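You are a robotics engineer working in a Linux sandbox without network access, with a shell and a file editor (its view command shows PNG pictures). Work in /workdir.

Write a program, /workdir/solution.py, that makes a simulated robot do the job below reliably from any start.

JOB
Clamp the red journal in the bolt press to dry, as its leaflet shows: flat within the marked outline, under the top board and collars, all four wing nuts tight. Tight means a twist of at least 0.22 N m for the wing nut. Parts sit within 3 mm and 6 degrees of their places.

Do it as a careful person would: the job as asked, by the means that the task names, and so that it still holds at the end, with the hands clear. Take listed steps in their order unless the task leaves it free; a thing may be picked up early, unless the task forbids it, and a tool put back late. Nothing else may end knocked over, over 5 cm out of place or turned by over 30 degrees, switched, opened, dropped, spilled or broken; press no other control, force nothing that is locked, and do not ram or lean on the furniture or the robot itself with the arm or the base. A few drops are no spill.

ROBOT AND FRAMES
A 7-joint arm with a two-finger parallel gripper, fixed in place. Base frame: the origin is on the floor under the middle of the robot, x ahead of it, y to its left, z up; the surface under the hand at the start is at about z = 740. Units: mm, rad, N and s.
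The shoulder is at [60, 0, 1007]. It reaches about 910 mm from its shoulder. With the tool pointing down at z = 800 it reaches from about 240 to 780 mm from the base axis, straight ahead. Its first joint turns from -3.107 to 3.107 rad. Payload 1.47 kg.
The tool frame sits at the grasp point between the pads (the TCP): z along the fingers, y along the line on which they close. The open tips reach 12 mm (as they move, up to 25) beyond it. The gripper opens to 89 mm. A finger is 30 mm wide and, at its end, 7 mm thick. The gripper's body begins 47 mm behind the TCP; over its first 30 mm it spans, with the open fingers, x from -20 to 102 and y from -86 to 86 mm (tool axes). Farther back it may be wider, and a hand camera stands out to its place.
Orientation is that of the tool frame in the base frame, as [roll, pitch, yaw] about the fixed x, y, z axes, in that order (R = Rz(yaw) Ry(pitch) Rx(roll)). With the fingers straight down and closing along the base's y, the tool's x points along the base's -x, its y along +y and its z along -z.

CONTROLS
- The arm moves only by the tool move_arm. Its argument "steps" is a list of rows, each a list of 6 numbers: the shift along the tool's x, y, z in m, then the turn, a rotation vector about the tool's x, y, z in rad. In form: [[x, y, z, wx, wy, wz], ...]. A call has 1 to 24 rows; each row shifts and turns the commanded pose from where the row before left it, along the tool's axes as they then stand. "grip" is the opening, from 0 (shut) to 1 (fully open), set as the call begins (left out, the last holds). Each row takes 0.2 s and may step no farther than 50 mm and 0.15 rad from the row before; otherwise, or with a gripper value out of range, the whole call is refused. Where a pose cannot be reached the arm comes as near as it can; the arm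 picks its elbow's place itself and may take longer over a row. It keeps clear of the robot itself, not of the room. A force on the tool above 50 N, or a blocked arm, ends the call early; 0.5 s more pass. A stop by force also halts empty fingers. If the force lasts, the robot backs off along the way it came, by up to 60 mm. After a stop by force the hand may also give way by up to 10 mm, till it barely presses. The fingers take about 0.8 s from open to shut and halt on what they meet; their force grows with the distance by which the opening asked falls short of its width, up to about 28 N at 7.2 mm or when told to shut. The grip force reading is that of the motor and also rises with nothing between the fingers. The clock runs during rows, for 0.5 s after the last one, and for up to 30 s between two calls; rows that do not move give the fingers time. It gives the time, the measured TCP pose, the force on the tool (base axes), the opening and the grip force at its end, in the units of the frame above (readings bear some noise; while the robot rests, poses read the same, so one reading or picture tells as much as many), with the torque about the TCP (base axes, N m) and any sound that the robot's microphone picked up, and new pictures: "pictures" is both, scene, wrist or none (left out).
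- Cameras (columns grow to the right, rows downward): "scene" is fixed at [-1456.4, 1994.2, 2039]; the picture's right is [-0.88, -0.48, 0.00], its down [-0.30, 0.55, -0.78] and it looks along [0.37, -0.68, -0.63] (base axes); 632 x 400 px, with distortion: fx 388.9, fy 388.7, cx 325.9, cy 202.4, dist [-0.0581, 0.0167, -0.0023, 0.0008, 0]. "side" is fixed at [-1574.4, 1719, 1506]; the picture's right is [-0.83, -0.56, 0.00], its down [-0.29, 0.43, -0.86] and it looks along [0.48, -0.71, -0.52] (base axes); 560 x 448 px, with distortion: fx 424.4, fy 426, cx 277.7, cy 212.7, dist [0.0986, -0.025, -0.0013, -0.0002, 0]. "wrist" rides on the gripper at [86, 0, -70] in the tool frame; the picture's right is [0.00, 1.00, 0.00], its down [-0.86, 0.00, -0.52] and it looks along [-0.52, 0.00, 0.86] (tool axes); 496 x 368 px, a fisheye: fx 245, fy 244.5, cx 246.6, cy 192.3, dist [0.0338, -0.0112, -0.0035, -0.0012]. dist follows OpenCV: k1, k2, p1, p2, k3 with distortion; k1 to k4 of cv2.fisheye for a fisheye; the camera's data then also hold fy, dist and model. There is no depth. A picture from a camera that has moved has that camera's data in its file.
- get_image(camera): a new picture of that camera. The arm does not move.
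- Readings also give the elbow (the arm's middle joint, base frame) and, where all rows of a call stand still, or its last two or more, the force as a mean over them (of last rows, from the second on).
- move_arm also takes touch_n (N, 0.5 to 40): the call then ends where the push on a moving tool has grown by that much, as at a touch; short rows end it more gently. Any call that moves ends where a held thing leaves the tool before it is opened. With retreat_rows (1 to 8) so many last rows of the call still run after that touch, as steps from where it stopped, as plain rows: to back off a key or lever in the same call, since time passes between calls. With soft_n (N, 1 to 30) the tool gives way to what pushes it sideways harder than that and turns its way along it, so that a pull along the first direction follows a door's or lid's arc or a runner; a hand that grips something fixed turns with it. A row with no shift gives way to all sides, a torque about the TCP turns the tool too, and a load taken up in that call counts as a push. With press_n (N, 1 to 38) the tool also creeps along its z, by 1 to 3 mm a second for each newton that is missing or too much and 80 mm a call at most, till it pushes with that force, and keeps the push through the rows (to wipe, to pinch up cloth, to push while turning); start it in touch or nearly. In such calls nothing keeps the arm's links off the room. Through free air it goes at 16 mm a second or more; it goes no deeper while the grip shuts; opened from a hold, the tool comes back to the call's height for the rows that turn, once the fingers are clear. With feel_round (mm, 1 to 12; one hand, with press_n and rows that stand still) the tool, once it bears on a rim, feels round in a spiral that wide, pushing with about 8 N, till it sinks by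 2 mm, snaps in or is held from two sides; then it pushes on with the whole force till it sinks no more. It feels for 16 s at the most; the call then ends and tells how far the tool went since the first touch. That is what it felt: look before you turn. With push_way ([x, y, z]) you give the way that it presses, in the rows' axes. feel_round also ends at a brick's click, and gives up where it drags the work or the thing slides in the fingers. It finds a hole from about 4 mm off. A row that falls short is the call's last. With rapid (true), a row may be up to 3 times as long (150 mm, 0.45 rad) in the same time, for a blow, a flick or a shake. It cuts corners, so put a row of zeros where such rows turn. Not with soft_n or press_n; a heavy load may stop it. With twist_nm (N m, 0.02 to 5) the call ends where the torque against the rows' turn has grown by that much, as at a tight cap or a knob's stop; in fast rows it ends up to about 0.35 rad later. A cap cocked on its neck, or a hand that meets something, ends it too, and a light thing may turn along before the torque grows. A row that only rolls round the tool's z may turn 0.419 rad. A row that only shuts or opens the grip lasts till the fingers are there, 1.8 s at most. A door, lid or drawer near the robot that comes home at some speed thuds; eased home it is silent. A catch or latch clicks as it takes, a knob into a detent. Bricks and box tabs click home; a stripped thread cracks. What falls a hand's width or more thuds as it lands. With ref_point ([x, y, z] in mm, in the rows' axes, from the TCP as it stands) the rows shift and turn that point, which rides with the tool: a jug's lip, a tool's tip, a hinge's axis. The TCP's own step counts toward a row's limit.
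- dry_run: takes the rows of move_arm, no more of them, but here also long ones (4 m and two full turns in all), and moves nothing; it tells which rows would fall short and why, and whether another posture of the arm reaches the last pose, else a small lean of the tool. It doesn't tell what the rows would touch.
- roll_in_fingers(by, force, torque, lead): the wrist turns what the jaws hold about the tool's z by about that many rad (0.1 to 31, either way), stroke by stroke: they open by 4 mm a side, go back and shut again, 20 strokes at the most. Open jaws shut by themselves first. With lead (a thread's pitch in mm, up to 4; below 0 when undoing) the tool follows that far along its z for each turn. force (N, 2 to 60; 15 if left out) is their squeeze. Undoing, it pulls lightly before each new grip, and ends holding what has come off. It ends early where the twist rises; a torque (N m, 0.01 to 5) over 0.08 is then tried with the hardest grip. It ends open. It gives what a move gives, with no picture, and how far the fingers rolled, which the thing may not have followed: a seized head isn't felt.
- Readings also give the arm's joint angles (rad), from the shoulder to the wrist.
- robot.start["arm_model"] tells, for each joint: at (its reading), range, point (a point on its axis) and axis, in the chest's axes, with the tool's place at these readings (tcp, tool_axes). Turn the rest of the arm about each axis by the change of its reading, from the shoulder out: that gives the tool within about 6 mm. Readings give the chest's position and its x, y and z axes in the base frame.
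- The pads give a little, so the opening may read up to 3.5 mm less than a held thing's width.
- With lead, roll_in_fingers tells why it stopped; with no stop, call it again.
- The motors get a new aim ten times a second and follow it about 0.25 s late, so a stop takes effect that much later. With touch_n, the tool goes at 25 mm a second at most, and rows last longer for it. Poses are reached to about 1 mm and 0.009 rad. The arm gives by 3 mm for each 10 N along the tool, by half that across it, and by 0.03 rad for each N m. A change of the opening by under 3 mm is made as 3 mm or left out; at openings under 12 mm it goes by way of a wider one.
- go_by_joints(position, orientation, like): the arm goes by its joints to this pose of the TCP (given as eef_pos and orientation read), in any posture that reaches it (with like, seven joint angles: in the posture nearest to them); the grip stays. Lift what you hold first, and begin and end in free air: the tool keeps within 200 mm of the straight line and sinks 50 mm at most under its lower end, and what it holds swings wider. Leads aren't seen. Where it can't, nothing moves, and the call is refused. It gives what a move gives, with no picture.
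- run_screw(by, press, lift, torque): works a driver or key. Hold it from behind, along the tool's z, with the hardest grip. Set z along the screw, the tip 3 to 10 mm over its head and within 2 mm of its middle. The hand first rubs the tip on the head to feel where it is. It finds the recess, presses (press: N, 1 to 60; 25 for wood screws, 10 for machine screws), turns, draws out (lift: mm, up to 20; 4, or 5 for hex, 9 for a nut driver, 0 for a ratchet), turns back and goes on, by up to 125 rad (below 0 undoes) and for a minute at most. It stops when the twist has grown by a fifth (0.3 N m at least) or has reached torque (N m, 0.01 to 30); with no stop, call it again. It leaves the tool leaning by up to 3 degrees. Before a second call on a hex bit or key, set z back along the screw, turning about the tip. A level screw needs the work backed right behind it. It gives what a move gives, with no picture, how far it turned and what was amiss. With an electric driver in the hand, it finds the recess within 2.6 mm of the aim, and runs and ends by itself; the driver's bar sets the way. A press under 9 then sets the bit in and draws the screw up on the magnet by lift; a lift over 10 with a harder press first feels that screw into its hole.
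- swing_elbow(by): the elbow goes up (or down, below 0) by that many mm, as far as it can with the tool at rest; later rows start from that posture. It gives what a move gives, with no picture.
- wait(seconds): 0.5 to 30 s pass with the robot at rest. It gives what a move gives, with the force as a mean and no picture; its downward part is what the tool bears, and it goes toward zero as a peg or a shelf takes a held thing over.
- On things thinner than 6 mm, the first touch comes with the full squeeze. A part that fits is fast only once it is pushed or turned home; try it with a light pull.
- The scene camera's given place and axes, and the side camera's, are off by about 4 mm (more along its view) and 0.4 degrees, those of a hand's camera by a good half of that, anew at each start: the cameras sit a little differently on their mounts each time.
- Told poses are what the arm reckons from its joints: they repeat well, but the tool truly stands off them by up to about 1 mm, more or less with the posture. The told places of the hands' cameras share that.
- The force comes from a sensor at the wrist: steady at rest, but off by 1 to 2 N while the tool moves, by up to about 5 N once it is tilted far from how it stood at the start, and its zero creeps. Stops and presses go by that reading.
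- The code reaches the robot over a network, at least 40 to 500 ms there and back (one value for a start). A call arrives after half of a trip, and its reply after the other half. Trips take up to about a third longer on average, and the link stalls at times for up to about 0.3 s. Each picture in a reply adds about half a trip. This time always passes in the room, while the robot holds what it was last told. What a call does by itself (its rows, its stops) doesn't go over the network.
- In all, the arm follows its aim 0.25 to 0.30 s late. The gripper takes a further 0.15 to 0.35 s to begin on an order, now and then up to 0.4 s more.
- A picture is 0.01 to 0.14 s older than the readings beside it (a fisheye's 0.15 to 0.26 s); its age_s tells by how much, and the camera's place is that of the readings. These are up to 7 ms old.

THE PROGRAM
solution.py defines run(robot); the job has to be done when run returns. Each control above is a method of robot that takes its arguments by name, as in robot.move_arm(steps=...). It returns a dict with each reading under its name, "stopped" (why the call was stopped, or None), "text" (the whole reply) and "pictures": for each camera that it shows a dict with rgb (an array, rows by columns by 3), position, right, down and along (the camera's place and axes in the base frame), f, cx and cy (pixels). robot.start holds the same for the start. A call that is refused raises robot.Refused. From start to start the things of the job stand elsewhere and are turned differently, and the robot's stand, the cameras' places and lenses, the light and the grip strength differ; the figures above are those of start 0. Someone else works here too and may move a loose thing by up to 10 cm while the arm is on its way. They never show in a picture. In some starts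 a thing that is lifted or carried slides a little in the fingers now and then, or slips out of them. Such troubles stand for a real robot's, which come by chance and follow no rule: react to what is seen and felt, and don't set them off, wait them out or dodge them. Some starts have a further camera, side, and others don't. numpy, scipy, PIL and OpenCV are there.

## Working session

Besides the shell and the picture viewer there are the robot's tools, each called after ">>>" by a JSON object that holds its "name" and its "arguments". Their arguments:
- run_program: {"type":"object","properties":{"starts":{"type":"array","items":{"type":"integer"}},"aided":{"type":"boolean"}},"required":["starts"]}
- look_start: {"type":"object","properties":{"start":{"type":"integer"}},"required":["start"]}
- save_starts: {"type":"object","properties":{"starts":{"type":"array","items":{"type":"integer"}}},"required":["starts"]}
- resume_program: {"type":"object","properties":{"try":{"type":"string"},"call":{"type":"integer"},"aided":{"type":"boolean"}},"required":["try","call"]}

Start 0 reads:
time_s: 0.0
eef_pos: [502.5, -33.3, 1080.8]
orientation: [3.141, 0.0, 3.141]
contact_force: [0.0, 0.0, 0.0]
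torque: [0.0, 0.0, 0.0]
gripper_width: 88.9
gripper_force: 0.0
joint angles: [1.527, -0.623, -1.192, 1.808, -0.572, 1.59, -2.742]
elbow: [102.1, -157.0, 1256.1]
chest position: [0.1, 0.1, 1007.1]
chest axes: [[1.0, 0.0004, 0.0], [-0.0004, 1.0, 0.0], [0.0, 0.0, 1.0]]
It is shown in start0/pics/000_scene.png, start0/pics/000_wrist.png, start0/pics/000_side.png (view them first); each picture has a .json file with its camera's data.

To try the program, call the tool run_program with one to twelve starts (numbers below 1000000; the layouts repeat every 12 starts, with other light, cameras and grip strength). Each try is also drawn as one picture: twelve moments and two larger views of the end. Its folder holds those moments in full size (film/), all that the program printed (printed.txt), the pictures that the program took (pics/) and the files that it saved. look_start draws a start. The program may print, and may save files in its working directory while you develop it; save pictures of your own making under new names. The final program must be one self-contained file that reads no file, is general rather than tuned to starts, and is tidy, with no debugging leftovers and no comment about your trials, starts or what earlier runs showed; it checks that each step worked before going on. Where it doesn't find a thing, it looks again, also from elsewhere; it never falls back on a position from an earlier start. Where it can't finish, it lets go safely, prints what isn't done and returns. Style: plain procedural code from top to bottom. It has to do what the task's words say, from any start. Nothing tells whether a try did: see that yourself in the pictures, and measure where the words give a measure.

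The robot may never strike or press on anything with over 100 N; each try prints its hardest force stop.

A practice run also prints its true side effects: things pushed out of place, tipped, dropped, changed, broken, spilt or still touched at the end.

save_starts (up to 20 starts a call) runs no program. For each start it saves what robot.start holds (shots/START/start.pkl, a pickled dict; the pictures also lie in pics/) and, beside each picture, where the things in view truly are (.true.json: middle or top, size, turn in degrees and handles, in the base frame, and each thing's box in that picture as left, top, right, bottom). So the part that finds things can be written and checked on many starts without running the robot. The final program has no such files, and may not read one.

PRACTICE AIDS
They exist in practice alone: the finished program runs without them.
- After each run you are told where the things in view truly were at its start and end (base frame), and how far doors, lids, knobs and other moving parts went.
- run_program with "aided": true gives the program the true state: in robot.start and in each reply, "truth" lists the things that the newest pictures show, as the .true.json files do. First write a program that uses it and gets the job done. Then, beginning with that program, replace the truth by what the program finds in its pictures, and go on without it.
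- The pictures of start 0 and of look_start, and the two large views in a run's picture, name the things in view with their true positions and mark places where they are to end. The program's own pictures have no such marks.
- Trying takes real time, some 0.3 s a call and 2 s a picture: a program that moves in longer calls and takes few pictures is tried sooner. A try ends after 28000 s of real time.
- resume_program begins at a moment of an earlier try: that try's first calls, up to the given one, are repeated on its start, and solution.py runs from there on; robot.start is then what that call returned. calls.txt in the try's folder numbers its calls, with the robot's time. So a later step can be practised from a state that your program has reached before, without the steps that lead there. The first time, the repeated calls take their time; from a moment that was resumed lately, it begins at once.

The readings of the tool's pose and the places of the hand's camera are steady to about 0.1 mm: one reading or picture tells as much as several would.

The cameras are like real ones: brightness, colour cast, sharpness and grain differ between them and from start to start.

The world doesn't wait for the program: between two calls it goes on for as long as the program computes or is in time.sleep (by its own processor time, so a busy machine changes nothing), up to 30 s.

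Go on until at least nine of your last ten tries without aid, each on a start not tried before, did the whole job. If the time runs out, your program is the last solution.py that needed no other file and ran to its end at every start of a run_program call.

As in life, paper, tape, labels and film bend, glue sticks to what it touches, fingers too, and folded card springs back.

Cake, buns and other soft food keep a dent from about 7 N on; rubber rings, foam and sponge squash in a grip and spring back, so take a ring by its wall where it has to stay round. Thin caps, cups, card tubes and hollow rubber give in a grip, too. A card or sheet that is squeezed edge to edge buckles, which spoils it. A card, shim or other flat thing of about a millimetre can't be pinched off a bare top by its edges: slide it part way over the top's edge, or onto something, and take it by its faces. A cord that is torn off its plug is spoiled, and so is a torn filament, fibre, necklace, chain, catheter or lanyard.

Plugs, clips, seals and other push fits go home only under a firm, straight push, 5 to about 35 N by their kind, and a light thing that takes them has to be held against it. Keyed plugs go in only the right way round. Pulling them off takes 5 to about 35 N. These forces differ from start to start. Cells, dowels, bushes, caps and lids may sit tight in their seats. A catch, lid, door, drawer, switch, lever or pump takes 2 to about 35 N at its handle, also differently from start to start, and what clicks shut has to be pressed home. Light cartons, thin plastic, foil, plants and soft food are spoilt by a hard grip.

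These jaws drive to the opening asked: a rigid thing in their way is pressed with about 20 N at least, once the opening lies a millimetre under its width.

```bash
cd /workdir; ls -laR . | head -50; for f in start0/pics/*.json; do echo $f; cat $f; echo; done; nproc; free -g; python3 -V; pip list 2>/dev/null
```

```text
.:
total 16
drwxr-xr-x  4 agent agent 4096 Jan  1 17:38 .
drwxr-xr-x 22 root  root  4096 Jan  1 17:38 ..
drwxr-xr-x  2 agent agent 4096 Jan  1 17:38 pics
drwxr-xr-x  3 agent agent 4096 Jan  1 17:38 start0

./pics:
total 8
drwxr-xr-x 2 agent agent 4096 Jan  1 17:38 .
drwxr-xr-x 4 agent agent 4096 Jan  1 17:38 ..

./start0:
total 12
drwxr-xr-x 3 agent agent 4096 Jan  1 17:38 .
drwxr-xr-x 4 agent agent 4096 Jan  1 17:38 ..
drwxr-xr-x 2 agent agent 4096 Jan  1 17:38 pics

./start0/pics:
total 1044
drwxr-xr-x 2 agent agent   4096 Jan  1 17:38 .
drwxr-xr-x 3 agent agent   4096 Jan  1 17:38 ..
-rw-r--r-- 1 agent agent    279 Jan  1  1970 000_scene.json
-rw-r--r-- 1 agent agent 384511 Jan  1  1970 000_scene.png
-rw-r--r-- 1 agent agent    277 Jan  1  1970 000_side.json
-rw-r--r-- 1 agent agent 376567 Jan  1  1970 000_side.png
-rw-r--r-- 1 agent agent    272 Jan  1  1970 000_wrist.json
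-rw-r--r-- 1 agent agent 286574 Jan  1  1970 000_wrist.png
start0/pics/000_scene.json
{"position": [-1456.4, 1994.2, 2039.0], "right": [-0.8776, -0.4793, 0.0], "down": [-0.3026, 0.5541, -0.7755], "along": [0.3717, -0.6806, -0.6313], "f": 388.9, "cx": 325.9, "cy": 202.4, "fy": 388.7, "dist": [-0.0581, 0.0167, -0.0023, 0.0008, 0], "model": "radial", "age_s": 0.129}
start0/pics/000_side.json
{"position": [-1574.4, 1719.0, 1506.0], "right": [-0.8296, -0.5583, 0.0], "down": [-0.2878, 0.4277, -0.8569], "along": [0.4784, -0.7109, -0.5155], "f": 424.4, "cx": 277.7, "cy": 212.7, "fy": 426.0, "dist": [0.0986, -0.025, -0.0013, -0.0002, 0], "model": "radial", "age_s": 0.1}
start0/pics/000_wrist.json
{"position": [415.2, -33.0, 1152.7], "right": [0.0002, 1.0, -0.0027], "down": [0.8564, 0.0012, 0.5163], "along": [0.5163, -0.0024, -0.8564], "f": 245.0, "cx": 246.6, "cy": 192.3, "fy": 244.5, "dist": [0.0338, -0.0112, -0.0035, -0.0012], "model": "fisheye", "age_s": 0.211}
2
               total        used        free      shared  buff/cache   available
Mem:               3           0           3           0           0           3
Swap:              0           0           0
Python 3.13.15
```

View /workdir/start0/pics/000_scene.png

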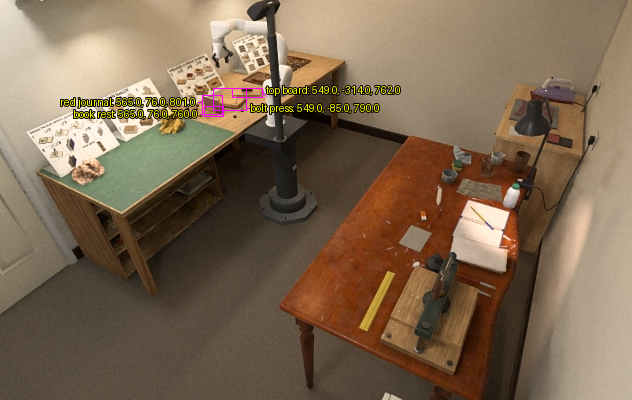

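View /workdir/start0/pics/000_wrist.png

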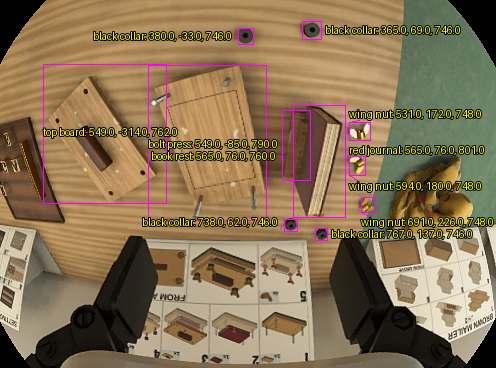

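View /workdir/start0/pics/000_side.png

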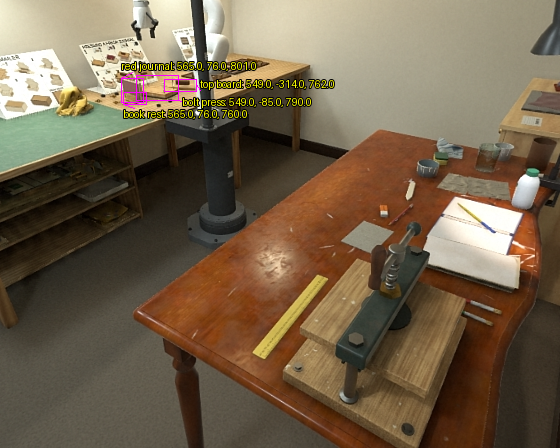

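>>> {"name": "save_starts", "arguments": {"starts": [0,1,2,3,4,5,6,7,8,9,10,11,12,13,14,15,16,17,18,19]}}

```text
shots/0: start.pkl, pics/000_scene.true.json, pics/000_wrist.true.json, pics/000_side.true.json
shots/1: start.pkl, pics/000_scene.true.json, pics/000_wrist.true.json, pics/000_side.true.json
shots/2: start.pkl, pics/000_scene.true.json, pics/000_wrist.true.json, pics/000_side.true.json
shots/3: start.pkl, pics/000_scene.true.json, pics/000_wrist.true.json, pics/000_side.true.json
shots/4: start.pkl, pics/000_scene.true.json, pics/000_wrist.true.json, pics/000_side.true.json
shots/5: start.pkl, pics/000_scene.true.json, pics/000_wrist.true.json, pics/000_side.true.json
shots/6: start.pkl, pics/000_scene.true.json, pics/000_wrist.true.json, pics/000_side.true.json
shots/7: start.pkl, pics/000_scene.true.json, pics/000_wrist.true.json, pics/000_side.true.json
shots/8: start.pkl, pics/000_scene.true.json, pics/000_wrist.true.json, pics/000_side.true.json
shots/9: start.pkl, pics/000_scene.true.json, pics/000_wrist.true.json, pics/000_side.true.json
shots/10: start.pkl, pics/000_scene.true.json, pics/000_wrist.true.json, pics/000_side.true.json
shots/11: start.pkl, pics/000_scene.true.json, pics/000_wrist.true.json, pics/000_side.true.json
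shots/12: start.pkl, pics/000_scene.true.json, pics/000_wrist.true.json, pics/000_side.true.json
shots/13: start.pkl, pics/000_scene.true.json, pics/000_wrist.true.json, pics/000_side.true.json
shots/14: start.pkl, pics/000_scene.true.json, pics/000_wrist.true.json, pics/000_side.true.json
shots/15: start.pkl, pics/000_scene.true.json, pics/000_wrist.true.json, pics/000_side.true.json
shots/16: start.pkl, pics/000_scene.true.json, pics/000_wrist.true.json, pics/000_side.true.json
shots/17: start.pkl, pics/000_scene.true.json, pics/000_wrist.true.json, pics/000_side.true.json
shots/18: start.pkl, pics/000_scene.true.json, pics/000_wrist.true.json, pics/000_side.true.json
shots/19: start.pkl, pics/000_scene.true.json, pics/000_wrist.true.json, pics/000_side.true.json
```

```bash
cd /workdir; ls -R shots/0; cat shots/0/pics/000_wrist.true.json; echo; cat shots/0/pics/000_scene.true.json; python3 -c "
import pickle
d=pickle.load(open('shots/0/start.pkl','rb'))
for k,v in d.items():
    if k=='pictures':
        for c,p in v.items(): print(c,{a:(b if a!='rgb' else b.shape) for a,b in p.items()})
    else: print(k,v)
"; python3 -c "import cv2,scipy,numpy,PIL;print(cv2.__version__,scipy.__version__,numpy.__version__,PIL.__version__)"; python3 -c "import matplotlib"; which gcc g++ cc
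```

```text
shots/0:
pics
start.pkl

shots/0/pics:
000_scene.json
000_scene.png
000_scene.true.json
000_side.json
000_side.png
000_side.true.json
000_wrist.json
000_wrist.png
000_wrist.true.json
{"time_s": 0.0, "things": [{"name": "bolt press", "centre": [549.0, -85.0, 790.0], "size": [224.0, 136.0, 99.0], "yaw": 12.0, "tilt": 0, "foot_top_z": [740.0, 839.0], "box": [148, 65, 266, 220]}, {"name": "red journal", "centre": [565.0, 76.0, 801.0], "size": [148.0, 106.0, 24.0], "yaw": 176.0, "tilt": 90, "foot_top_z": [748.0, 854.0], "box": [293, 105, 345, 217]}, {"name": "top board", "centre": [549.0, -314.0, 762.0], "size": [224.0, 136.0, 44.0], "yaw": -152.0, "tilt": 0, "foot_top_z": [740.0, 784.0], "box": [43, 64, 166, 203]}, {"name": "black collar", "centre": [380.0, -33.0, 746.0], "size": [24.0, 24.0, 12.0], "yaw": -26.0, "tilt": 0, "foot_top_z": [740.0, 752.0], "box": [238, 28, 253, 44]}, {"name": "black collar", "centre": [738.0, 62.0, 746.0], "size": [24.0, 24.0, 12.0], "yaw": 89.0, "tilt": 0, "foot_top_z": [740.0, 752.0], "box": [284, 219, 297, 231]}, {"name": "black collar", "centre": [365.0, 69.0, 746.0], "size": [24.0, 24.0, 12.0], "yaw": 100.0, "tilt": 0, "foot_top_z": [740.0, 752.0], "box": [302, 21, 321, 39]}, {"name": "black collar", "centre": [767.0, 137.0, 746.0], "size": [24.0, 24.0, 12.0], "yaw": 74.0, "tilt": 0, "foot_top_z": [740.0, 752.0], "box": [315, 228, 327, 240]}, {"name": "wing nut", "centre": [531.0, 172.0, 748.0], "size": [41.0, 17.0, 22.0], "yaw": -68.0, "tilt": 90, "foot_top_z": [740.0, 757.0], "box": [349, 122, 370, 140]}, {"name": "wing nut", "centre": [594.0, 180.0, 748.0], "size": [41.0, 17.0, 22.0], "yaw": 38.0, "tilt": 90, "foot_top_z": [740.0, 757.0], "box": [349, 156, 365, 175]}, {"name": "wing nut", "centre": [691.0, 226.0, 748.0], "size":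 [41.0, 17.0, 22.0], "yaw": -135.0, "tilt": 90, "foot_top_z": [740.0, 757.0], "box": [361, 197, 375, 212]}, {"name": "book rest", "centre": [565.0, 76.0, 760.0], "size": [70.0, 120.0, 40.0], "yaw": -94.0, "tilt": 0, "foot_top_z": [740.0, 780.0], "box": [282, 110, 310, 180]}]}
{"time_s": 0.0, "things": [{"name": "bolt press", "centre": [549.0, -85.0, 790.0], "size": [224.0, 136.0, 99.0], "yaw": 12.0, "tilt": 0, "foot_top_z": [740.0, 839.0], "box": [213, 88, 246, 110]}, {"name": "red journal", "centre": [565.0, 76.0, 801.0], "size": [148.0, 106.0, 24.0], "yaw": 176.0, "tilt": 90, "foot_top_z": [748.0, 854.0], "box": [202, 95, 222, 114]}, {"name": "top board", "centre": [549.0, -314.0, 762.0], "size": [224.0, 136.0, 44.0], "yaw": -152.0, "tilt": 0, "foot_top_z": [740.0, 784.0], "box": [232, 88, 262, 97]}, {"name": "black collar", "centre": [380.0, -33.0, 746.0], "size": [24.0, 24.0, 12.0], "yaw": -26.0, "tilt": 0, "foot_top_z": [740.0, 752.0]}, {"name": "black collar", "centre": [738.0, 62.0, 746.0], "size": [24.0, 24.0, 12.0], "yaw": 89.0, "tilt": 0, "foot_top_z": [740.0, 752.0]}, {"name": "black collar", "centre": [365.0, 69.0, 746.0], "size": [24.0, 24.0, 12.0], "yaw": 100.0, "tilt": 0, "foot_top_z": [740.0, 752.0]}, {"name": "black collar", "centre": [767.0, 137.0, 746.0], "size": [24.0, 24.0, 12.0], "yaw": 74.0, "tilt": 0, "foot_top_z": [740.0, 752.0]}, {"name": "wing nut", "centre": [531.0, 172.0, 748.0], "size": [41.0, 17.0, 22.0], "yaw": -68.0, "tilt": 90, "foot_top_z": [740.0, 757.0]}, {"name": "wing nut", "centre": [594.0, 180.0, 748.0], "size": [41.0, 17.0, 22.0], "yaw": 38.0, "tilt": 90, "foot_top_z": [740.0, 757.0]}, {"name": "wing nut", "centre": [691.0, 226.0, 748.0], "size": [41.0, 17.0, 22.0], "yaw": -135.0, "tilt": 90, "foot_top_z": [740.0, 757.0]}, {"name":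 "book rest", "centre": [565.0, 76.0, 760.0], "size": [70.0, 120.0, 40.0], "yaw": -94.0, "tilt": 0, "foot_top_z": [740.0, 780.0], "box": [204, 106, 223, 116]}]}stopped None
text time_s: 0.0
eef_pos: [502.5, -33.3, 1080.8]
orientation: [3.141, 0.0, 3.141]
contact_force: [0.0, 0.0, 0.0]
torque: [0.0, 0.0, 0.0]
gripper_width: 88.9
gripper_force: 0.0
joint angles: [1.527, -0.623, -1.192, 1.808, -0.572, 1.59, -2.742]
elbow: [102.1, -157.0, 1256.1]
chest position: [0.1, 0.1, 1007.1]
chest axes: [[1.0, 0.0004, 0.0], [-0.0004, 1.0, 0.0], [0.0, 0.0, 1.0]]
time_s 0.0
eef_pos [502.5, -33.3, 1080.8]
orientation [3.141, 0.0, 3.141]
contact_force [0.0, 0.0, 0.0]
torque [0.0, 0.0, 0.0]
gripper_width 88.9
gripper_force 0.0
joint angles [1.527, -0.623, -1.192, 1.808, -0.572, 1.59, -2.742]
elbow [102.1, -157.0, 1256.1]
chest position [0.1, 0.1, 1007.1]
chest axes [[1.0, 0.0004, 0.0], [-0.0004, 1.0, 0.0], [0.0, 0.0, 1.0]]
scene {'position': array([-1456.4,  1994.2,  2039. ]), 'right': array([-0.8776, -0.4793,  0.    ]), 'down': array([-0.3026,  0.5541, -0.7755]), 'along': array([ 0.3717, -0.6806, -0.6313]), 'f': 388.9, 'cx': 325.9, 'cy': 202.4, 'fy': 388.7, 'dist': array([-0.0581,  0.0167, -0.0023,  0.0008,  0.    ]), 'model': 'radial', 'age_s': 0.129, 'rgb': (400, 632, 3)}
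wrist {'position': array([ 415.2,  -33. , 1152.7]), 'right': array([ 2.0e-04,  1.0e+00, -2.7e-03]), 'down': array([0.8564, 0.0012, 0.5163]), 'along': array([ 0.5163, -0.0024, -0.8564]), 'f': 245.0, 'cx': 246.6, 'cy': 192.3, 'fy': 244.5, 'dist': array([ 0.0338, -0.0112, -0.0035, -0.0012]), 'model': 'fisheye', 'age_s': 0.211, 'rgb': (368, 496, 3)}
side {'position': array([-1574.4,  1719. ,  1506. ]), 'right': array([-0.8296, -0.5583,  0.    ]), 'down': array([-0.2878,  0.4277, -0.8569]), 'along': array([ 0.4784, -0.7109, -0.5155]), 'f': 424.4, 'cx': 277.7, 'cy': 212.7, 'fy': 426.0, 'dist': array([ 0.0986, -0.025 , -0.0013, -0.0002,  0.    ]), 'model': 'radial', 'age_s': 0.1, 'rgb': (448, 560, 3)}
arm_model {'at': [1.52664, -0.62273, -1.19154, 1.80851, -0.57334, 1.58965, -2.74139], 'range': [[-3.05433, 3.05433], [-2.02458, 2.05949], [-3.05433, 3.05433], [-0.05236, 3.15905], [-3.05433, 3.05433], [-1.65806, 3.10669], [-3.05433, 3.05433]], 'point': [[60.0, 0.0, 0.0], [60.0, 0.0, 0.0], [52.5, -170.7, 238.0], [101.9, -157.1, 249.3], [432.5, -62.9, 320.8], [432.5, -62.9, 320.8], [502.5, -33.3, 223.8]], 'axis': [[0.0, 0.0, 1.0], [-0.999, 0.0441, 0.0], [-0.0257, -0.5826, 0.8123], [-0.3366, 0.7702, 0.5418], [0.9209, 0.3894, 0.0186], [-0.3894, 0.9211, -0.0006], [0.0, -0.0007, -1.0]], 'slides': [False, False, False, False, False, False, False], 'tcp': [502.5, -33.5, 74.0], 'tool_axes': [[-1.0, 0.0002, 0.0], [0.0002, 1.0, -0.0007], [0.0, -0.0007, -1.0]]}
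4.12.0 1.16.1 2.3.5 12.3.0Traceback (most recent call last):
  File "<string>", line 1, in <module>
    import matplotlib
ModuleNotFoundError: No module named 'matplotlib'
which: no gcc in (/usr/local/sbin:/usr/local/bin:/usr/sbin:/usr/bin:/sbin:/bin)
which: no g++ in (/usr/local/sbin:/usr/local/bin:/usr/sbin:/usr/bin:/sbin:/bin)
which: no cc in (/usr/local/sbin:/usr/local/bin:/usr/sbin:/usr/bin:/sbin:/bin)
```

```bash
cd /workdir; mkdir -p dev; cat > dev/mont.py <<'E'
import pickle,cv2,numpy as np
ims=[]
for s in range(12):
    d=pickle.load(open(f'shots/{s}/start.pkl','rb'))
    im=d['pictures']['wrist']['rgb'][:,:,::-1].copy()
    cv2.putText(im,str(s),(5,20),0,0.7,(0,255,0),2)
    ims.append(im)
    print(s,d['eef_pos'],d['orientation'],list(d['pictures']),im.shape,d['pictures']['wrist']['f'])
for k in range(2):
    m=np.vstack([np.hstack(ims[k*6+i*3:k*6+i*3+3]) for i in range(2)])
    cv2.imwrite(f'dev/m{k}.png',m)
E
python3 dev/mont.py
```

```text
0 [502.5, -33.3, 1080.8] [3.141, 0.0, 3.141] ['scene', 'wrist', 'side'] (368, 496, 3) 245.0
1 [354.9, -285.9, 990.4] [-3.142, 0.0, 3.141] ['scene', 'wrist', 'side'] (368, 496, 3) 245.0
2 [428.0, 80.9, 1010.9] [-3.142, 0.0, 3.142] ['scene', 'wrist', 'side'] (368, 496, 3) 245.0
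3 [451.3, -102.8, 995.0] [3.141, 0.0, -3.139] ['scene', 'wrist', 'side'] (368, 496, 3) 245.0
4 [332.1, -334.7, 1094.6] [-3.141, 0.0, -3.14] ['scene', 'wrist', 'side'] (368, 496, 3) 245.0
5 [457.9, -67.0, 1077.6] [-3.138, -0.002, -3.138] ['scene', 'wrist', 'side'] (368, 496, 3) 245.0
6 [421.4, 166.3, 1019.9] [-3.141, 0.0, -3.14] ['scene', 'wrist', 'side'] (368, 496, 3) 245.0
7 [427.4, -13.3, 1040.3] [3.142, 0.0, -3.142] ['scene', 'wrist', 'side'] (368, 496, 3) 245.0
8 [481.8, 5.0, 1078.1] [-3.141, 0.0, -3.14] ['scene', 'wrist', 'side'] (368, 496, 3) 245.0
9 [408.7, 110.5, 1022.1] [-3.138, 0.003, -3.137] ['scene', 'wrist', 'side'] (368, 496, 3) 245.0
10 [417.1, 200.1, 1067.0] [3.141, 0.0, 3.141] ['scene', 'wrist', 'side'] (368, 496, 3) 245.0
11 [363.0, 131.8, 1090.7] [-3.141, 0.0, 3.142] ['scene', 'wrist', 'side'] (368, 496, 3) 245.0
```

View /workdir/dev/m0.png

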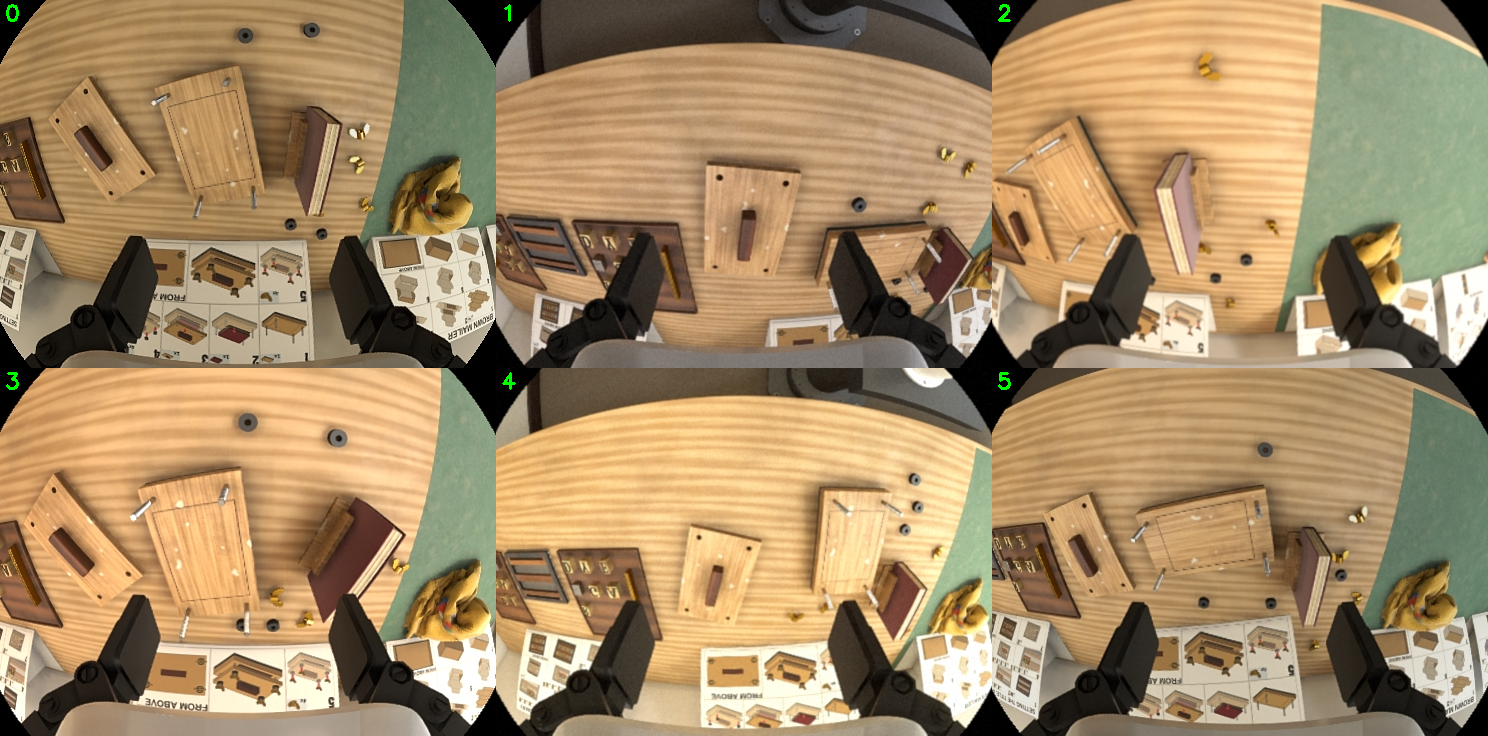

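View /workdir/dev/m1.png

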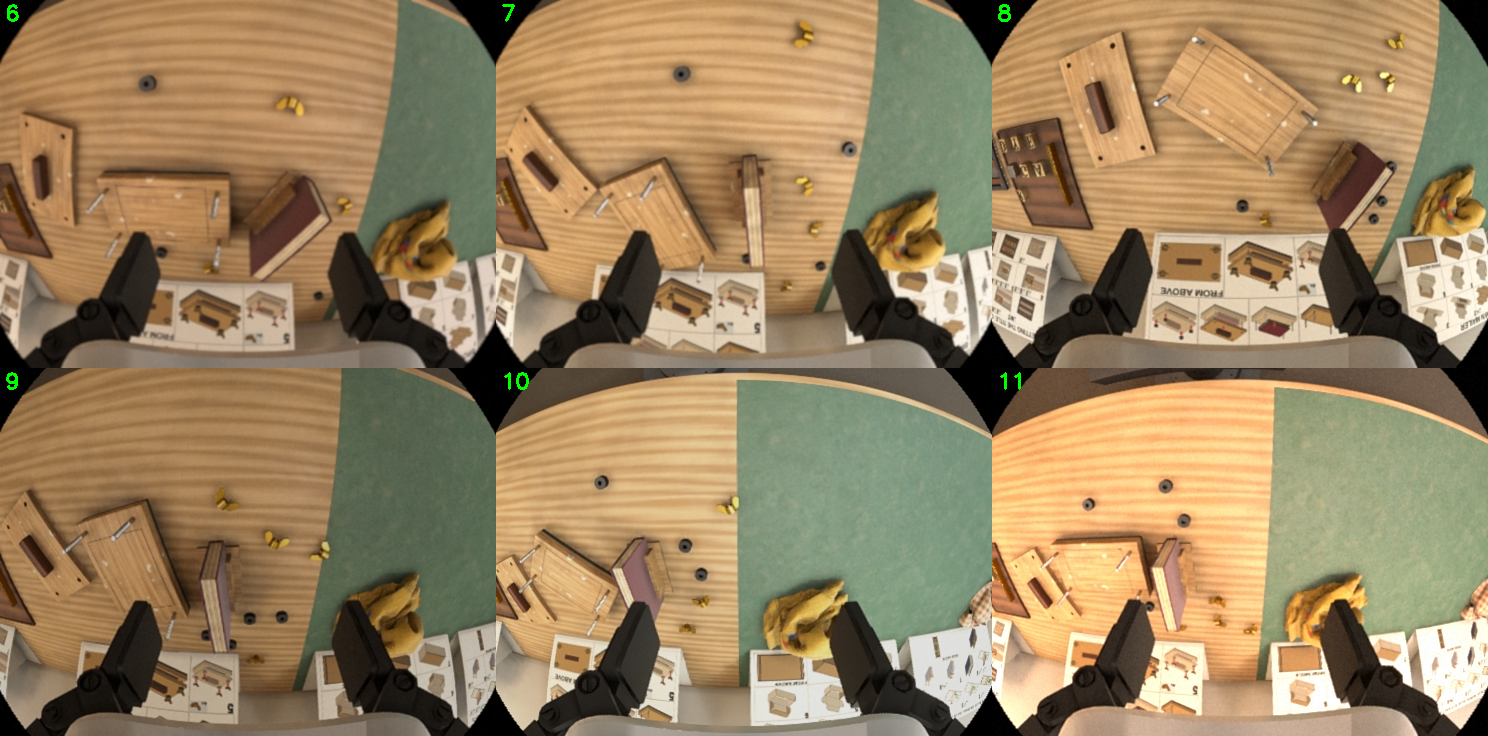

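```bash
cd /workdir; cat > dev/lay.py <<'E'
import json,sys
for s in map(int,sys.argv[1:]):
    t=json.load(open(f'shots/{s}/pics/000_scene.true.json'))['things']
    w=json.load(open(f'shots/{s}/pics/000_wrist.true.json'))['things']
    seen=set();print('--',s)
    for x in t+w:
        k=(x['name'],tuple(x['centre']))
        if k in seen: continue
        seen.add(k)
        print('  ',x['name'],[int(v) for v in x['centre']],[int(v) for v in x['size']],int(x['yaw']),x['tilt'],[int(v) for v in x['foot_top_z']])
E
python3 dev/lay.py 1 2 3 4 5 6 7 8 9 10 11 12 13
```

```text
-- 1
   bolt press [597, -28, 790] [224, 136, 99] -89 0 [740, 839]
   red journal [620, 154, 801] [148, 106, 24] -177 90 [748, 854]
   top board [526, -283, 762] [224, 136, 44] 174 0 [740, 784]
   black collar [781, 238, 746] [24, 24, 12] -29 0 [740, 752]
   black collar [710, 88, 746] [24, 24, 12] 89 0 [740, 752]
   black collar [483, -92, 746] [24, 24, 12] 126 0 [740, 752]
   black collar [730, -58, 746] [24, 24, 12] 78 0 [740, 752]
   wing nut [405, 156, 748] [41, 17, 22] 140 90 [740, 757]
   wing nut [382, 71, 748] [41, 17, 22] -99 90 [740, 757]
   wing nut [790, 111, 748] [41, 17, 22] 156 90 [740, 757]
   wing nut [495, 79, 748] [41, 17, 22] 95 90 [740, 757]
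   letter e type [555, -480, 756] [18, 32, 23] -86 0 [744, 767]
   letter y type [555, -534, 756] [22, 32, 23] -90 0 [744, 767]
   brass rule [645, -430, 756] [150, 8, 23] 0 0 [744, 767]
   letter a type [623, -480, 756] [28, 32, 23] -88 0 [744, 767]
   letter d type [555, -588, 756] [23, 32, 23] -90 0 [744, 767]
-- 2
   bolt press [531, -202, 790] [224, 136, 99] 16 0 [740, 839]
   red journal [547, 2, 801] [148, 106, 24] -177 90 [748, 854]
   top board [633, -430, 762] [224, 136, 44] 170 0 [740, 784]
   black collar [700, 98, 746] [24, 24, 12] 106 0 [740, 752]
   black collar [780, -119, 746] [24, 24, 12] -74 0 [740, 752]
   black collar [760, 34, 746] [24, 24, 12] 161 0 [740, 752]
   wing nut [354, 43, 748] [41, 17, 22] -156 90 [740, 757]
   wing nut [612, 141, 751] [41, 17, 22] 38 0 [740, 762]
   wing nut [855, 63, 748] [41, 17, 22] -2 90 [740, 757]
   wing nut [671, 11, 748] [41, 17, 22] 90 90 [740, 757]
   book rest [547, 2, 760] [70, 120, 40] -87 0 [740, 780]
-- 3
   bolt press [539, -161, 790] [224, 136, 99] -173 0 [740, 839]
   red journal [528, 35, 801] [148, 106, 24] 157 90 [748, 854]
   top board [530, -391, 762] [224, 136, 44] -146 0 [740, 784]
   black collar [363, -99, 746] [24, 24, 12] -9 0 [740, 752]
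   black collar [377, 17, 746] [24, 24, 12] 144 0 [740, 752]
   black collar [706, -52, 746] [24, 24, 12] -149 0 [740, 752]
   black collar [704, -109, 746] [24, 24, 12] -123 0 [740, 752]
   wing nut [693, 8, 748] [41, 17, 22] -21 90 [740, 757]
   wing nut [635, -50, 748] [41, 17, 22] -176 90 [740, 757]
   wing nut [575, 168, 748] [41, 17, 22] -113 90 [740, 757]
   wing nut [731, 123, 748] [41, 17, 22] 144 90 [740, 757]
   book rest [528, 35, 760] [70, 120, 40] -113 0 [740, 780]
   press leaflet [863, -126, 873] [420, 193, 265] -91 0 [740, 1005]
-- 4
   bolt press [455, -123, 790] [224, 136, 99] -177 0 [740, 839]
   red journal [575, 20, 801] [148, 106, 24] 179 90 [748, 854]
   top board [546, -391, 762] [224, 136, 44] -14 0 [740, 784]
   black collar [370, 31, 746] [24, 24, 12] 20 0 [740, 752]
   black collar [655, -76, 746] [24, 24, 12] 101 0 [740, 752]
   black collar [313, 6, 746] [24, 24, 12] -34 0 [740, 752]
   black collar [424, 12, 746] [24, 24, 12] 19 0 [740, 752]
   wing nut [628, -133, 748] [41, 17, 22] 116 90 [740, 757]
   wing nut [744, 148, 748] [41, 17, 22] -100 90 [740, 757]
   wing nut [476, 140, 748] [41, 17, 22] 147 90 [740, 757]
   wing nut [653, -208, 748] [41, 17, 22] -98 90 [740, 757]
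-- 5
   bolt press [554, -126, 790] [224, 136, 99] 100 0 [740, 839]
   red journal [615, 55, 801] [148, 106, 24] -180 90 [748, 854]
   top board [591, -388, 762] [224, 136, 44] 13 0 [740, 784]
   black collar [723, -146, 746] [24, 24, 12] -101 0 [740, 752]
   black collar [408, -29, 746] [24, 24, 12] 166 0 [740, 752]
   black collar [650, 146, 746] [24, 24, 12] -58 0 [740, 752]
   black collar [724, 0, 746] [24, 24, 12] -49 0 [740, 752]
   wing nut [875, 129, 748] [41, 17, 22] -2 90 [740, 757]
   wing nut [603, 129, 748] [41, 17, 22] -78 90 [740, 757]
   wing nut [515, 153, 748] [41, 17, 22] -52 90 [740, 757]
   wing nut [714, 202, 748] [41, 17, 22] 25 90 [740, 757]
   book rest [615, 55, 760] [70, 120, 40] -90 0 [740, 780]
-- 6
   bolt press [571, 29, 790] [224, 136, 99] -92 0 [740, 839]
   red journal [574, 226, 801] [148, 106, 24] 144 90 [748, 854]
   top board [498, -222, 762] [224, 136, 44] -21 0 [740, 784]
   black collar [362, 27, 746] [24, 24, 12] 135 0 [740, 752]
   black collar [841, 348, 746] [24, 24, 12] -126 0 [740, 752]
   black collar [688, -7, 746] [24, 24, 12] 44 0 [740, 752]
   wing nut [569, 344, 748] [41, 17, 22] 28 90 [740, 757]
   wing nut [729, 94, 748] [41, 17, 22] -148 90 [740, 757]
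   wing nut [399, 231, 748] [41, 17, 22] 75 90 [740, 757]
   wing nut [736, -105, 748] [41, 17, 22] -22 90 [740, 757]
   book rest [574, 226, 760] [70, 120, 40] -126 0 [740, 780]
-- 7
   bolt press [623, -171, 790] [224, 136, 99] -161 0 [740, 839]
   red journal [566, 2, 801] [148, 106, 24] -175 90 [748, 854]
   top board [500, -410, 762] [224, 136, 44] 36 0 [740, 784]
   black collar [731, -5, 746] [24, 24, 12] -73 0 [740, 752]
   black collar [480, 164, 746] [24, 24, 12] -60 0 [740, 752]
   black collar [764, 164, 746] [24, 24, 12] -104 0 [740, 752]
   black collar [363, -103, 746] [24, 24, 12] 27 0 [740, 752]
   wing nut [549, 94, 748] [41, 17, 22] 35 90 [740, 757]
   wing nut [831, 91, 748] [41, 17, 22] -12 90 [740, 757]
   wing nut [306, 71, 748] [41, 17, 22] -12 90 [740, 757]
   wing nut [651, 129, 748] [41, 17, 22] 171 90 [740, 757]
   book rest [566, 2, 760] [70, 120, 40] -85 0 [740, 780]
-- 8
   bolt press [464, 5, 790] [224, 136, 99] 56 0 [740, 839]
   red journal [602, 208, 801] [148, 106, 24] 155 90 [748, 854]
   top board [459, -228, 762] [224, 136, 44] -170 0 [740, 784]
   black collar [581, 322, 746] [24, 24, 12] 46 0 [740, 752]
   black collar [715, 321, 746] [24, 24, 12] 37 0 [740, 752]
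   black collar [666, 327, 746] [24, 24, 12] -82 0 [740, 752]
   black collar [675, 16, 746] [24, 24, 12] 26 0 [740, 752]
   wing nut [335, 282, 748] [41, 17, 22] -55 90 [740, 757]
   wing nut [710, 65, 748] [41, 17, 22] -164 90 [740, 757]
   wing nut [410, 270, 748] [41, 17, 22] 40 90 [740, 757]
   wing nut [423, 200, 748] [41, 17, 22] 68 90 [740, 757]
   book rest [602, 208, 760] [70, 120, 40] -115 0 [740, 780]
   press leaflet [848, 28, 873] [420, 193, 265] -91 0 [740, 1005]
-- 9
   bolt press [545, -87, 790] [224, 136, 99] 11 0 [740, 839]
   red journal [568, 66, 801] [148, 106, 24] -177 90 [748, 854]
   top board [508, -309, 762] [224, 136, 44] -155 0 [740, 784]
   black collar [664, 179, 746] [24, 24, 12] 18 0 [740, 752]
   black collar [749, 76, 746] [24, 24, 12] 164 0 [740, 752]
   black collar [720, 25, 746] [24, 24, 12] 79 0 [740, 752]
   black collar [668, 116, 746] [24, 24, 12] -5 0 [740, 752]
   wing nut [495, 156, 748] [41, 17, 22] -114 90 [740, 757]
   wing nut [431, 79, 748] [41, 17, 22] -138 90 [740, 757]
   wing nut [516, 233, 748] [41, 17, 22] -32 90 [740, 757]
   wing nut [806, 131, 748] [41, 17, 22] 88 90 [740, 757]
   book rest [568, 66, 760] [70, 120, 40] -87 0 [740, 780]
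-- 10
   bolt press [609, -184, 790] [224, 136, 99] -126 0 [740, 839]
   red journal [590, 15, 801] [148, 106, 24] -176 90 [748, 854]
   top board [676, -425, 762] [224, 136, 44] -166 0 [740, 784]
   black collar [407, -49, 746] [24, 24, 12] 125 0 [740, 752]
   black collar [600, 119, 746] [24, 24, 12] 25 0 [740, 752]
   black collar [773, -79, 746] [24, 24, 12] 167 0 [740, 752]
   black collar [536, 95, 746] [24, 24, 12] -129 0 [740, 752]
   wing nut [461, 177, 748] [41, 17, 22] -62 90 [740, 757]
   wing nut [667, 115, 748] [41, 17, 22] -69 90 [740, 757]
   wing nut [706, -7, 748] [41, 17, 22] 169 90 [740, 757]
   wing nut [757, 70, 748] [41, 17, 22] 85 90 [740, 757]
   book rest [590, 15, 760] [70, 120, 40] -86 0 [740, 780]Traceback (most recent call last):
  File "/workdir/dev/lay.py", line 10, in <module>
    print('  ',x['name'],[int(v) for v in x['centre']],[int(v) for v in x['size']],int(x['yaw']),x['tilt'],[int(v) for v in x['foot_top_z']])
                                                                        ~^^^^^^^^
KeyError: 'size'
```

```bash
cd /workdir; cat > dev/lib0.py <<'E'
import numpy as np, cv2, pickle, time
from scipy.spatial.transform import Rotation as Rot

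def rpy(o): return Rot.from_euler('xyz',o).as_matrix()
def unit(v):
    v=np.asarray(v,float); return v/np.linalg.norm(v)
def rotv(v): return Rot.from_rotvec(v).as_matrix()
def Rz(a): return rotv([0,0,a])
DOWN=np.diag([-1.,1,-1])
S={}
def note(r):
    S['r']=r; S['p']=np.array(r['eef_pos'],float); S['R']=rpy(r['orientation']); return r
def rows_to(p0,R0,p1,R1,step=45,turn=0.14):
    w=Rot.from_matrix(R0.T@R1).as_rotvec()
    n=int(max(1,np.ceil(np.linalg.norm(p1-p0)/step),np.ceil(np.linalg.norm(w)/turn)))
    rows=[];R=R0
    for i in range(n):
        rows.append(list(R.T@(p1-p0)/n/1000)+list(w/n)); R=R@rotv(w/n)
    return rows
def go(robot,p,R,step=45,turn=0.14,**k):
    p=np.array(p,float)
    rows=rows_to(S['p'],S['R'],p,R,step,turn)
    while rows:
        r=note(robot.move_arm(steps=rows[:24],**k)); rows=rows[24:]
        if r['stopped']: print('stopped',r['stopped']); break
    print('go',np.round(p,1),'->',r['eef_pos'],'err',np.round(S['p']-p,1),np.round(Rot.from_matrix(R.T@S['R']).as_rotvec(),3),r['joint angles'])
    return r
def snap(robot,name):
    r=robot.get_image(camera='wrist')
    pickle.dump(dict(r,eef=S['p'],R=S['R']),open(name+'.pkl','wb'))
    return r
E
cat dev/lib0.py > solution.py; cat >> solution.py <<'E'
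def run(robot):
    note(robot.start)
    print(robot.start.keys()); print(robot.start['truth'])
    r=go(robot,[600,-80,1000],rotv([0,-0.6,0])@DOWN); print(r['text'])
    r=snap(robot,'a'); print(r['text']); print(r.keys())
    go(robot,[680,-80,960],rotv([0,-0.6,0])@DOWN); snap(robot,'b')
    go(robot,[700,-160,950],rotv([0,-0.6,0])@DOWN); snap(robot,'c')
    go(robot,[700,0,950],rotv([0,-0.6,0])@DOWN); snap(robot,'d')
    go(robot,[600,172,950],DOWN)
    go(robot,[570,190,800],DOWN); snap(robot,'e')
    go(robot,[570,190,950],DOWN)
    go(robot,[570,-85,900],DOWN); snap(robot,'f')
    go(robot,[570,-314,850],DOWN); snap(robot,'g')
    go(robot,[570,-314,950],DOWN)
    go(robot,[570,76,900],DOWN); snap(robot,'h')
E
```

```text
(no output)
```

>>> {"name": "run_program", "arguments": {"starts": [0], "aided": true}}

```text
start 0: the program ran to its end; ended at 24 s after 19 calls; force stops 0; side effects: none; picture: runs/002_start0/film.png
truly, at the start (base frame, mm): bolt press middle [549.0, -85.0, 790.0], turned 12.0 degrees; red journal middle [565.0, 76.0, 801.0], turned 176.0 degrees; top board middle [549.0, -314.0, 762.0], turned -152.0 degrees; black collar middle [380.0, -33.0, 746.0], turned -26.0 degrees; black collar middle [738.0, 62.0, 746.0], turned 89.0 degrees; black collar middle [365.0, 69.0, 746.0], turned 100.0 degrees; black collar middle [767.0, 137.0, 746.0], turned 74.0 degrees; wing nut middle [531.0, 172.0, 748.0], turned -68.0 degrees; wing nut middle [594.0, 180.0, 748.0], turned 38.0 degrees; wing nut middle [691.0, 226.0, 748.0], turned -135.0 degrees; book rest middle [565.0, 76.0, 760.0], turned -94.0 degrees
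truly, at the end (base frame, mm): bolt press middle [549.0, -85.0, 790.0], turned 12.0 degrees; red journal middle [565.0, 76.0, 801.0], turned 176.0 degrees; top board middle [549.0, -314.0, 762.0], turned -152.0 degrees; black collar middle [380.0, -33.0, 746.0], turned -26.0 degrees; black collar middle [365.0, 69.0, 746.0], turned 100.0 degrees; black collar middle [767.0, 137.0, 746.0], turned 74.0 degrees; wing nut middle [531.0, 172.0, 748.0], turned -68.0 degrees; wing nut middle [594.0, 180.0, 748.0], turned 38.0 degrees; wing nut middle [700.0, 114.0, 748.0], turned -154.0 degrees; wing nut middle [691.0, 226.0, 748.0], turned -135.0 degrees; book rest middle [565.0, 76.0, 760.0], turned -94.0 degrees; yellow painting t-shirt middle [666.0, 390.0, 775.0], its own corners (two of the hem, then the upper outer ends) [[746.0, 386.0, 742.0], [671.0, 367.0, 741.0], [649.0, 489.0, 741.0], [727.0, 317.0, 743.0]], the middle of its top edge [574.0, 443.0, 742.0], 17% lying open; press leaflet middle [882.0, -106.0, 873.0], turned -90.0 degrees
 {'name': 'wing nut', 'centre': [594.0, 180.0, 748.0], 'size': [41.0, 17.0, 22.0], 'yaw': 38.0, 'tilt': 90, 'foot_top_z': [740.0, 757.0]}, {'name': 'wing nut', 'centre': [691.0, 226.0, 748.0], 'size': [41.0, 17.0, 22.0], 'yaw': -135.0, 'tilt': 90, 'foot_top_z': [740.0, 757.0]}, {'name': 'book rest', 'centre': [565.0, 76.0, 760.0], 'size': [70.0, 120.0, 40.0], 'yaw': -94.0, 'tilt': 0, 'foot_top_z': [740.0, 780.0]}]
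go [ 600.  -80. 1000.] -> [599.7, -80.1, 999.9] err [-0.3 -0.1 -0.1] [-0.002  0.002 -0.003] [1.372, -0.773, -1.367, 2.21, -1.138, 0.717, -2.557]
time_s: 1.7
eef_pos: [599.7, -80.1, 999.9]
orientation: [3.142, 0.598, -3.138]
contact_force: [-0.7, 0.1, -0.4]
torque: [0.0, -0.11, -0.01]
gripper_width: 88.9
gripper_force: 0.0
joint angles: [1.372, -0.773, -1.367, 2.21, -1.138, 0.717, -2.557]
elbow: [71.2, -202.9, 1224.1]
joints allow a turn about the tool's z of: [6.283, -0.524]
chest position: [-0.0, 0.1, 1007.1]
chest axes: [[1.0, 0.0, 0.0001], [0.0, 1.0, 0.0], [-0.0001, 0.0, 1.0]]
taken
dict_keys(['stopped', 'text', 'taken', 'truth', 'pictures'])
go [680. -80. 960.] -> [680.6, -80.2, 960.2] err [ 0.6 -0.2  0.2] [-0.     0.001  0.005] [1.784, -0.784, -1.731, 1.958, -1.206, 0.658, -2.525]
go [ 700. -160.  950.] -> [699.6, -160.0, 950.2] err [-0.4  0.   0.2] [-0.001 -0.004 -0.   ] [1.777, -0.906, -1.787, 1.819, -1.192, 0.679, -2.719]
go [700.   0. 950.] -> [700.8, -1.1, 949.5] err [ 0.8 -1.1 -0.5] [ 0.004 -0.005 -0.003] [2.009, -0.773, -1.806, 1.906, -1.297, 0.684, -2.334]
go [600. 172. 950.] -> [599.3, 172.4, 951.1] err [-0.7  0.4  1.1] [0.002 0.005 0.002] [2.494, -0.806, -1.778, 1.597, -0.794, 1.407, -2.344]
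go [570. 190. 800.] -> [569.9, 190.7, 799.8] err [-0.1  0.7 -0.2] [-0.002 -0.     0.002] [2.531, -0.927, -1.963, 1.857, -0.984, 1.089, -2.175]
go [570. 190. 950.] -> [570.5, 190.6, 951.2] err [0.5 0.6 1.2] [-0.002 -0.     0.002] [2.445, -0.754, -1.731, 1.71, -0.761, 1.358, -2.288]
go [570. -85. 900.] -> [571.1, -85.4, 899.6] err [ 1.1 -0.4 -0.4] [-0.004 -0.002 -0.004] [1.817, -0.84, -1.682, 1.894, -0.881, 1.274, -2.724]
go [ 570. -314.  850.] -> [570.4, -314.3, 852.1] err [ 0.4 -0.3  2.1] [0.006 0.004 0.002] [1.698, -1.29, -1.609, 1.536, -1.293, 1.548, -3.056]
go [ 570. -314.  950.] -> [569.6, -314.3, 947.6] err [-0.4 -0.3 -2.4] [-0.002  0.002  0.002] [1.794, -1.429, -1.222, 1.389, -1.487, 1.939, -3.058]
go [570.  76. 900.] -> [568.4, 76.5, 900.7] err [-1.6  0.5  0.7] [ 0.002 -0.006 -0.002] [2.187, -1.471, -1.283, 1.864, -1.393, 1.813, -2.197]
```

```bash
cd /workdir; ls -R runs/002_start0; cat runs/002_start0/calls.txt | head -30; cat > dev/vw.py <<'E'
import sys,cv2,numpy as np
# vw.py out scale cols files...
out,sc,cols=sys.argv[1],float(sys.argv[2]),int(sys.argv[3])
ims=[]
for f in sys.argv[4:]:
    im=cv2.imread(f); im=cv2.resize(im,None,fx=sc,fy=sc,interpolation=cv2.INTER_CUBIC if sc>1 else cv2.INTER_AREA)
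    cv2.putText(im,f.split('/')[-1][:-4],(5,15),0,0.5,(0,255,0),1); ims.append(im)
H=max(i.shape[0] for i in ims);W=max(i.shape[1] for i in ims)
ims=[cv2.copyMakeBorder(i,0,H-i.shape[0],0,W-i.shape[1],0) for i in ims]
while len(ims)%cols: ims.append(np.zeros_like(ims[0]))
cv2.imwrite(out,np.vstack([np.hstack(ims[i:i+cols]) for i in range(0,len(ims),cols)]))
E
```

```text
runs/002_start0:
a.pkl
b.pkl
c.pkl
calls.txt
d.pkl
e.pkl
f.pkl
film
film.png
g.pkl
h.pkl
pics
printed.txt
solution.py

runs/002_start0/film:
00_0s.png
01_0s.png
02_7s.png
03_7s.png
04_13s.png
05_13s.png
06_18s.png
07_18s.png
08_23s.png
09_23s.png
10_24s.png
11_24s.png

runs/002_start0/pics:
000_scene.json
000_scene.png
000_side.json
000_side.png
000_wrist.json
000_wrist.png
002_wrist.json
002_wrist.png
004_wrist.json
004_wrist.png
006_wrist.json
006_wrist.png
009_wrist.json
009_wrist.png
012_wrist.json
012_wrist.png
016_wrist.json
016_wrist.png
019_wrist.json
019_wrist.png
022_wrist.json
022_wrist.png
1 1.7 s move_arm
2 1.8 s get_image
3 3.0 s move_arm
4 3.1 s get_image
5 4.4 s move_arm
6 4.5 s get_image
7 6.9 s move_arm
8 7.1 s get_image
9 9.0 s move_arm
10 11.3 s move_arm
11 11.5 s get_image
12 13.4 s move_arm
13 15.5 s move_arm
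14 15.7 s get_image
15 18.4 s move_arm
16 18.6 s get_image
17 20.8 s move_arm
18 23.3 s move_arm
19 23.5 s get_image
```

```bash
cd /workdir; P=runs/002_start0/pics; python3 -c "
import cv2,numpy as np
ims=[cv2.resize(cv2.imread('$P/%03d_wrist.png'%i)[::-1,::-1],None,fx=2,fy=2,interpolation=cv2.INTER_CUBIC) for i in (2,4,6,9)]
cv2.imwrite('dev/v.png',np.vstack([np.hstack(ims[:2]),np.hstack(ims[2:])]))"; python3 dev/vw.py dev/v2.png 2 2 $P/012_wrist.png $P/016_wrist.png $P/019_wrist.png $P/022_wrist.png
```

```text
(no output)
```

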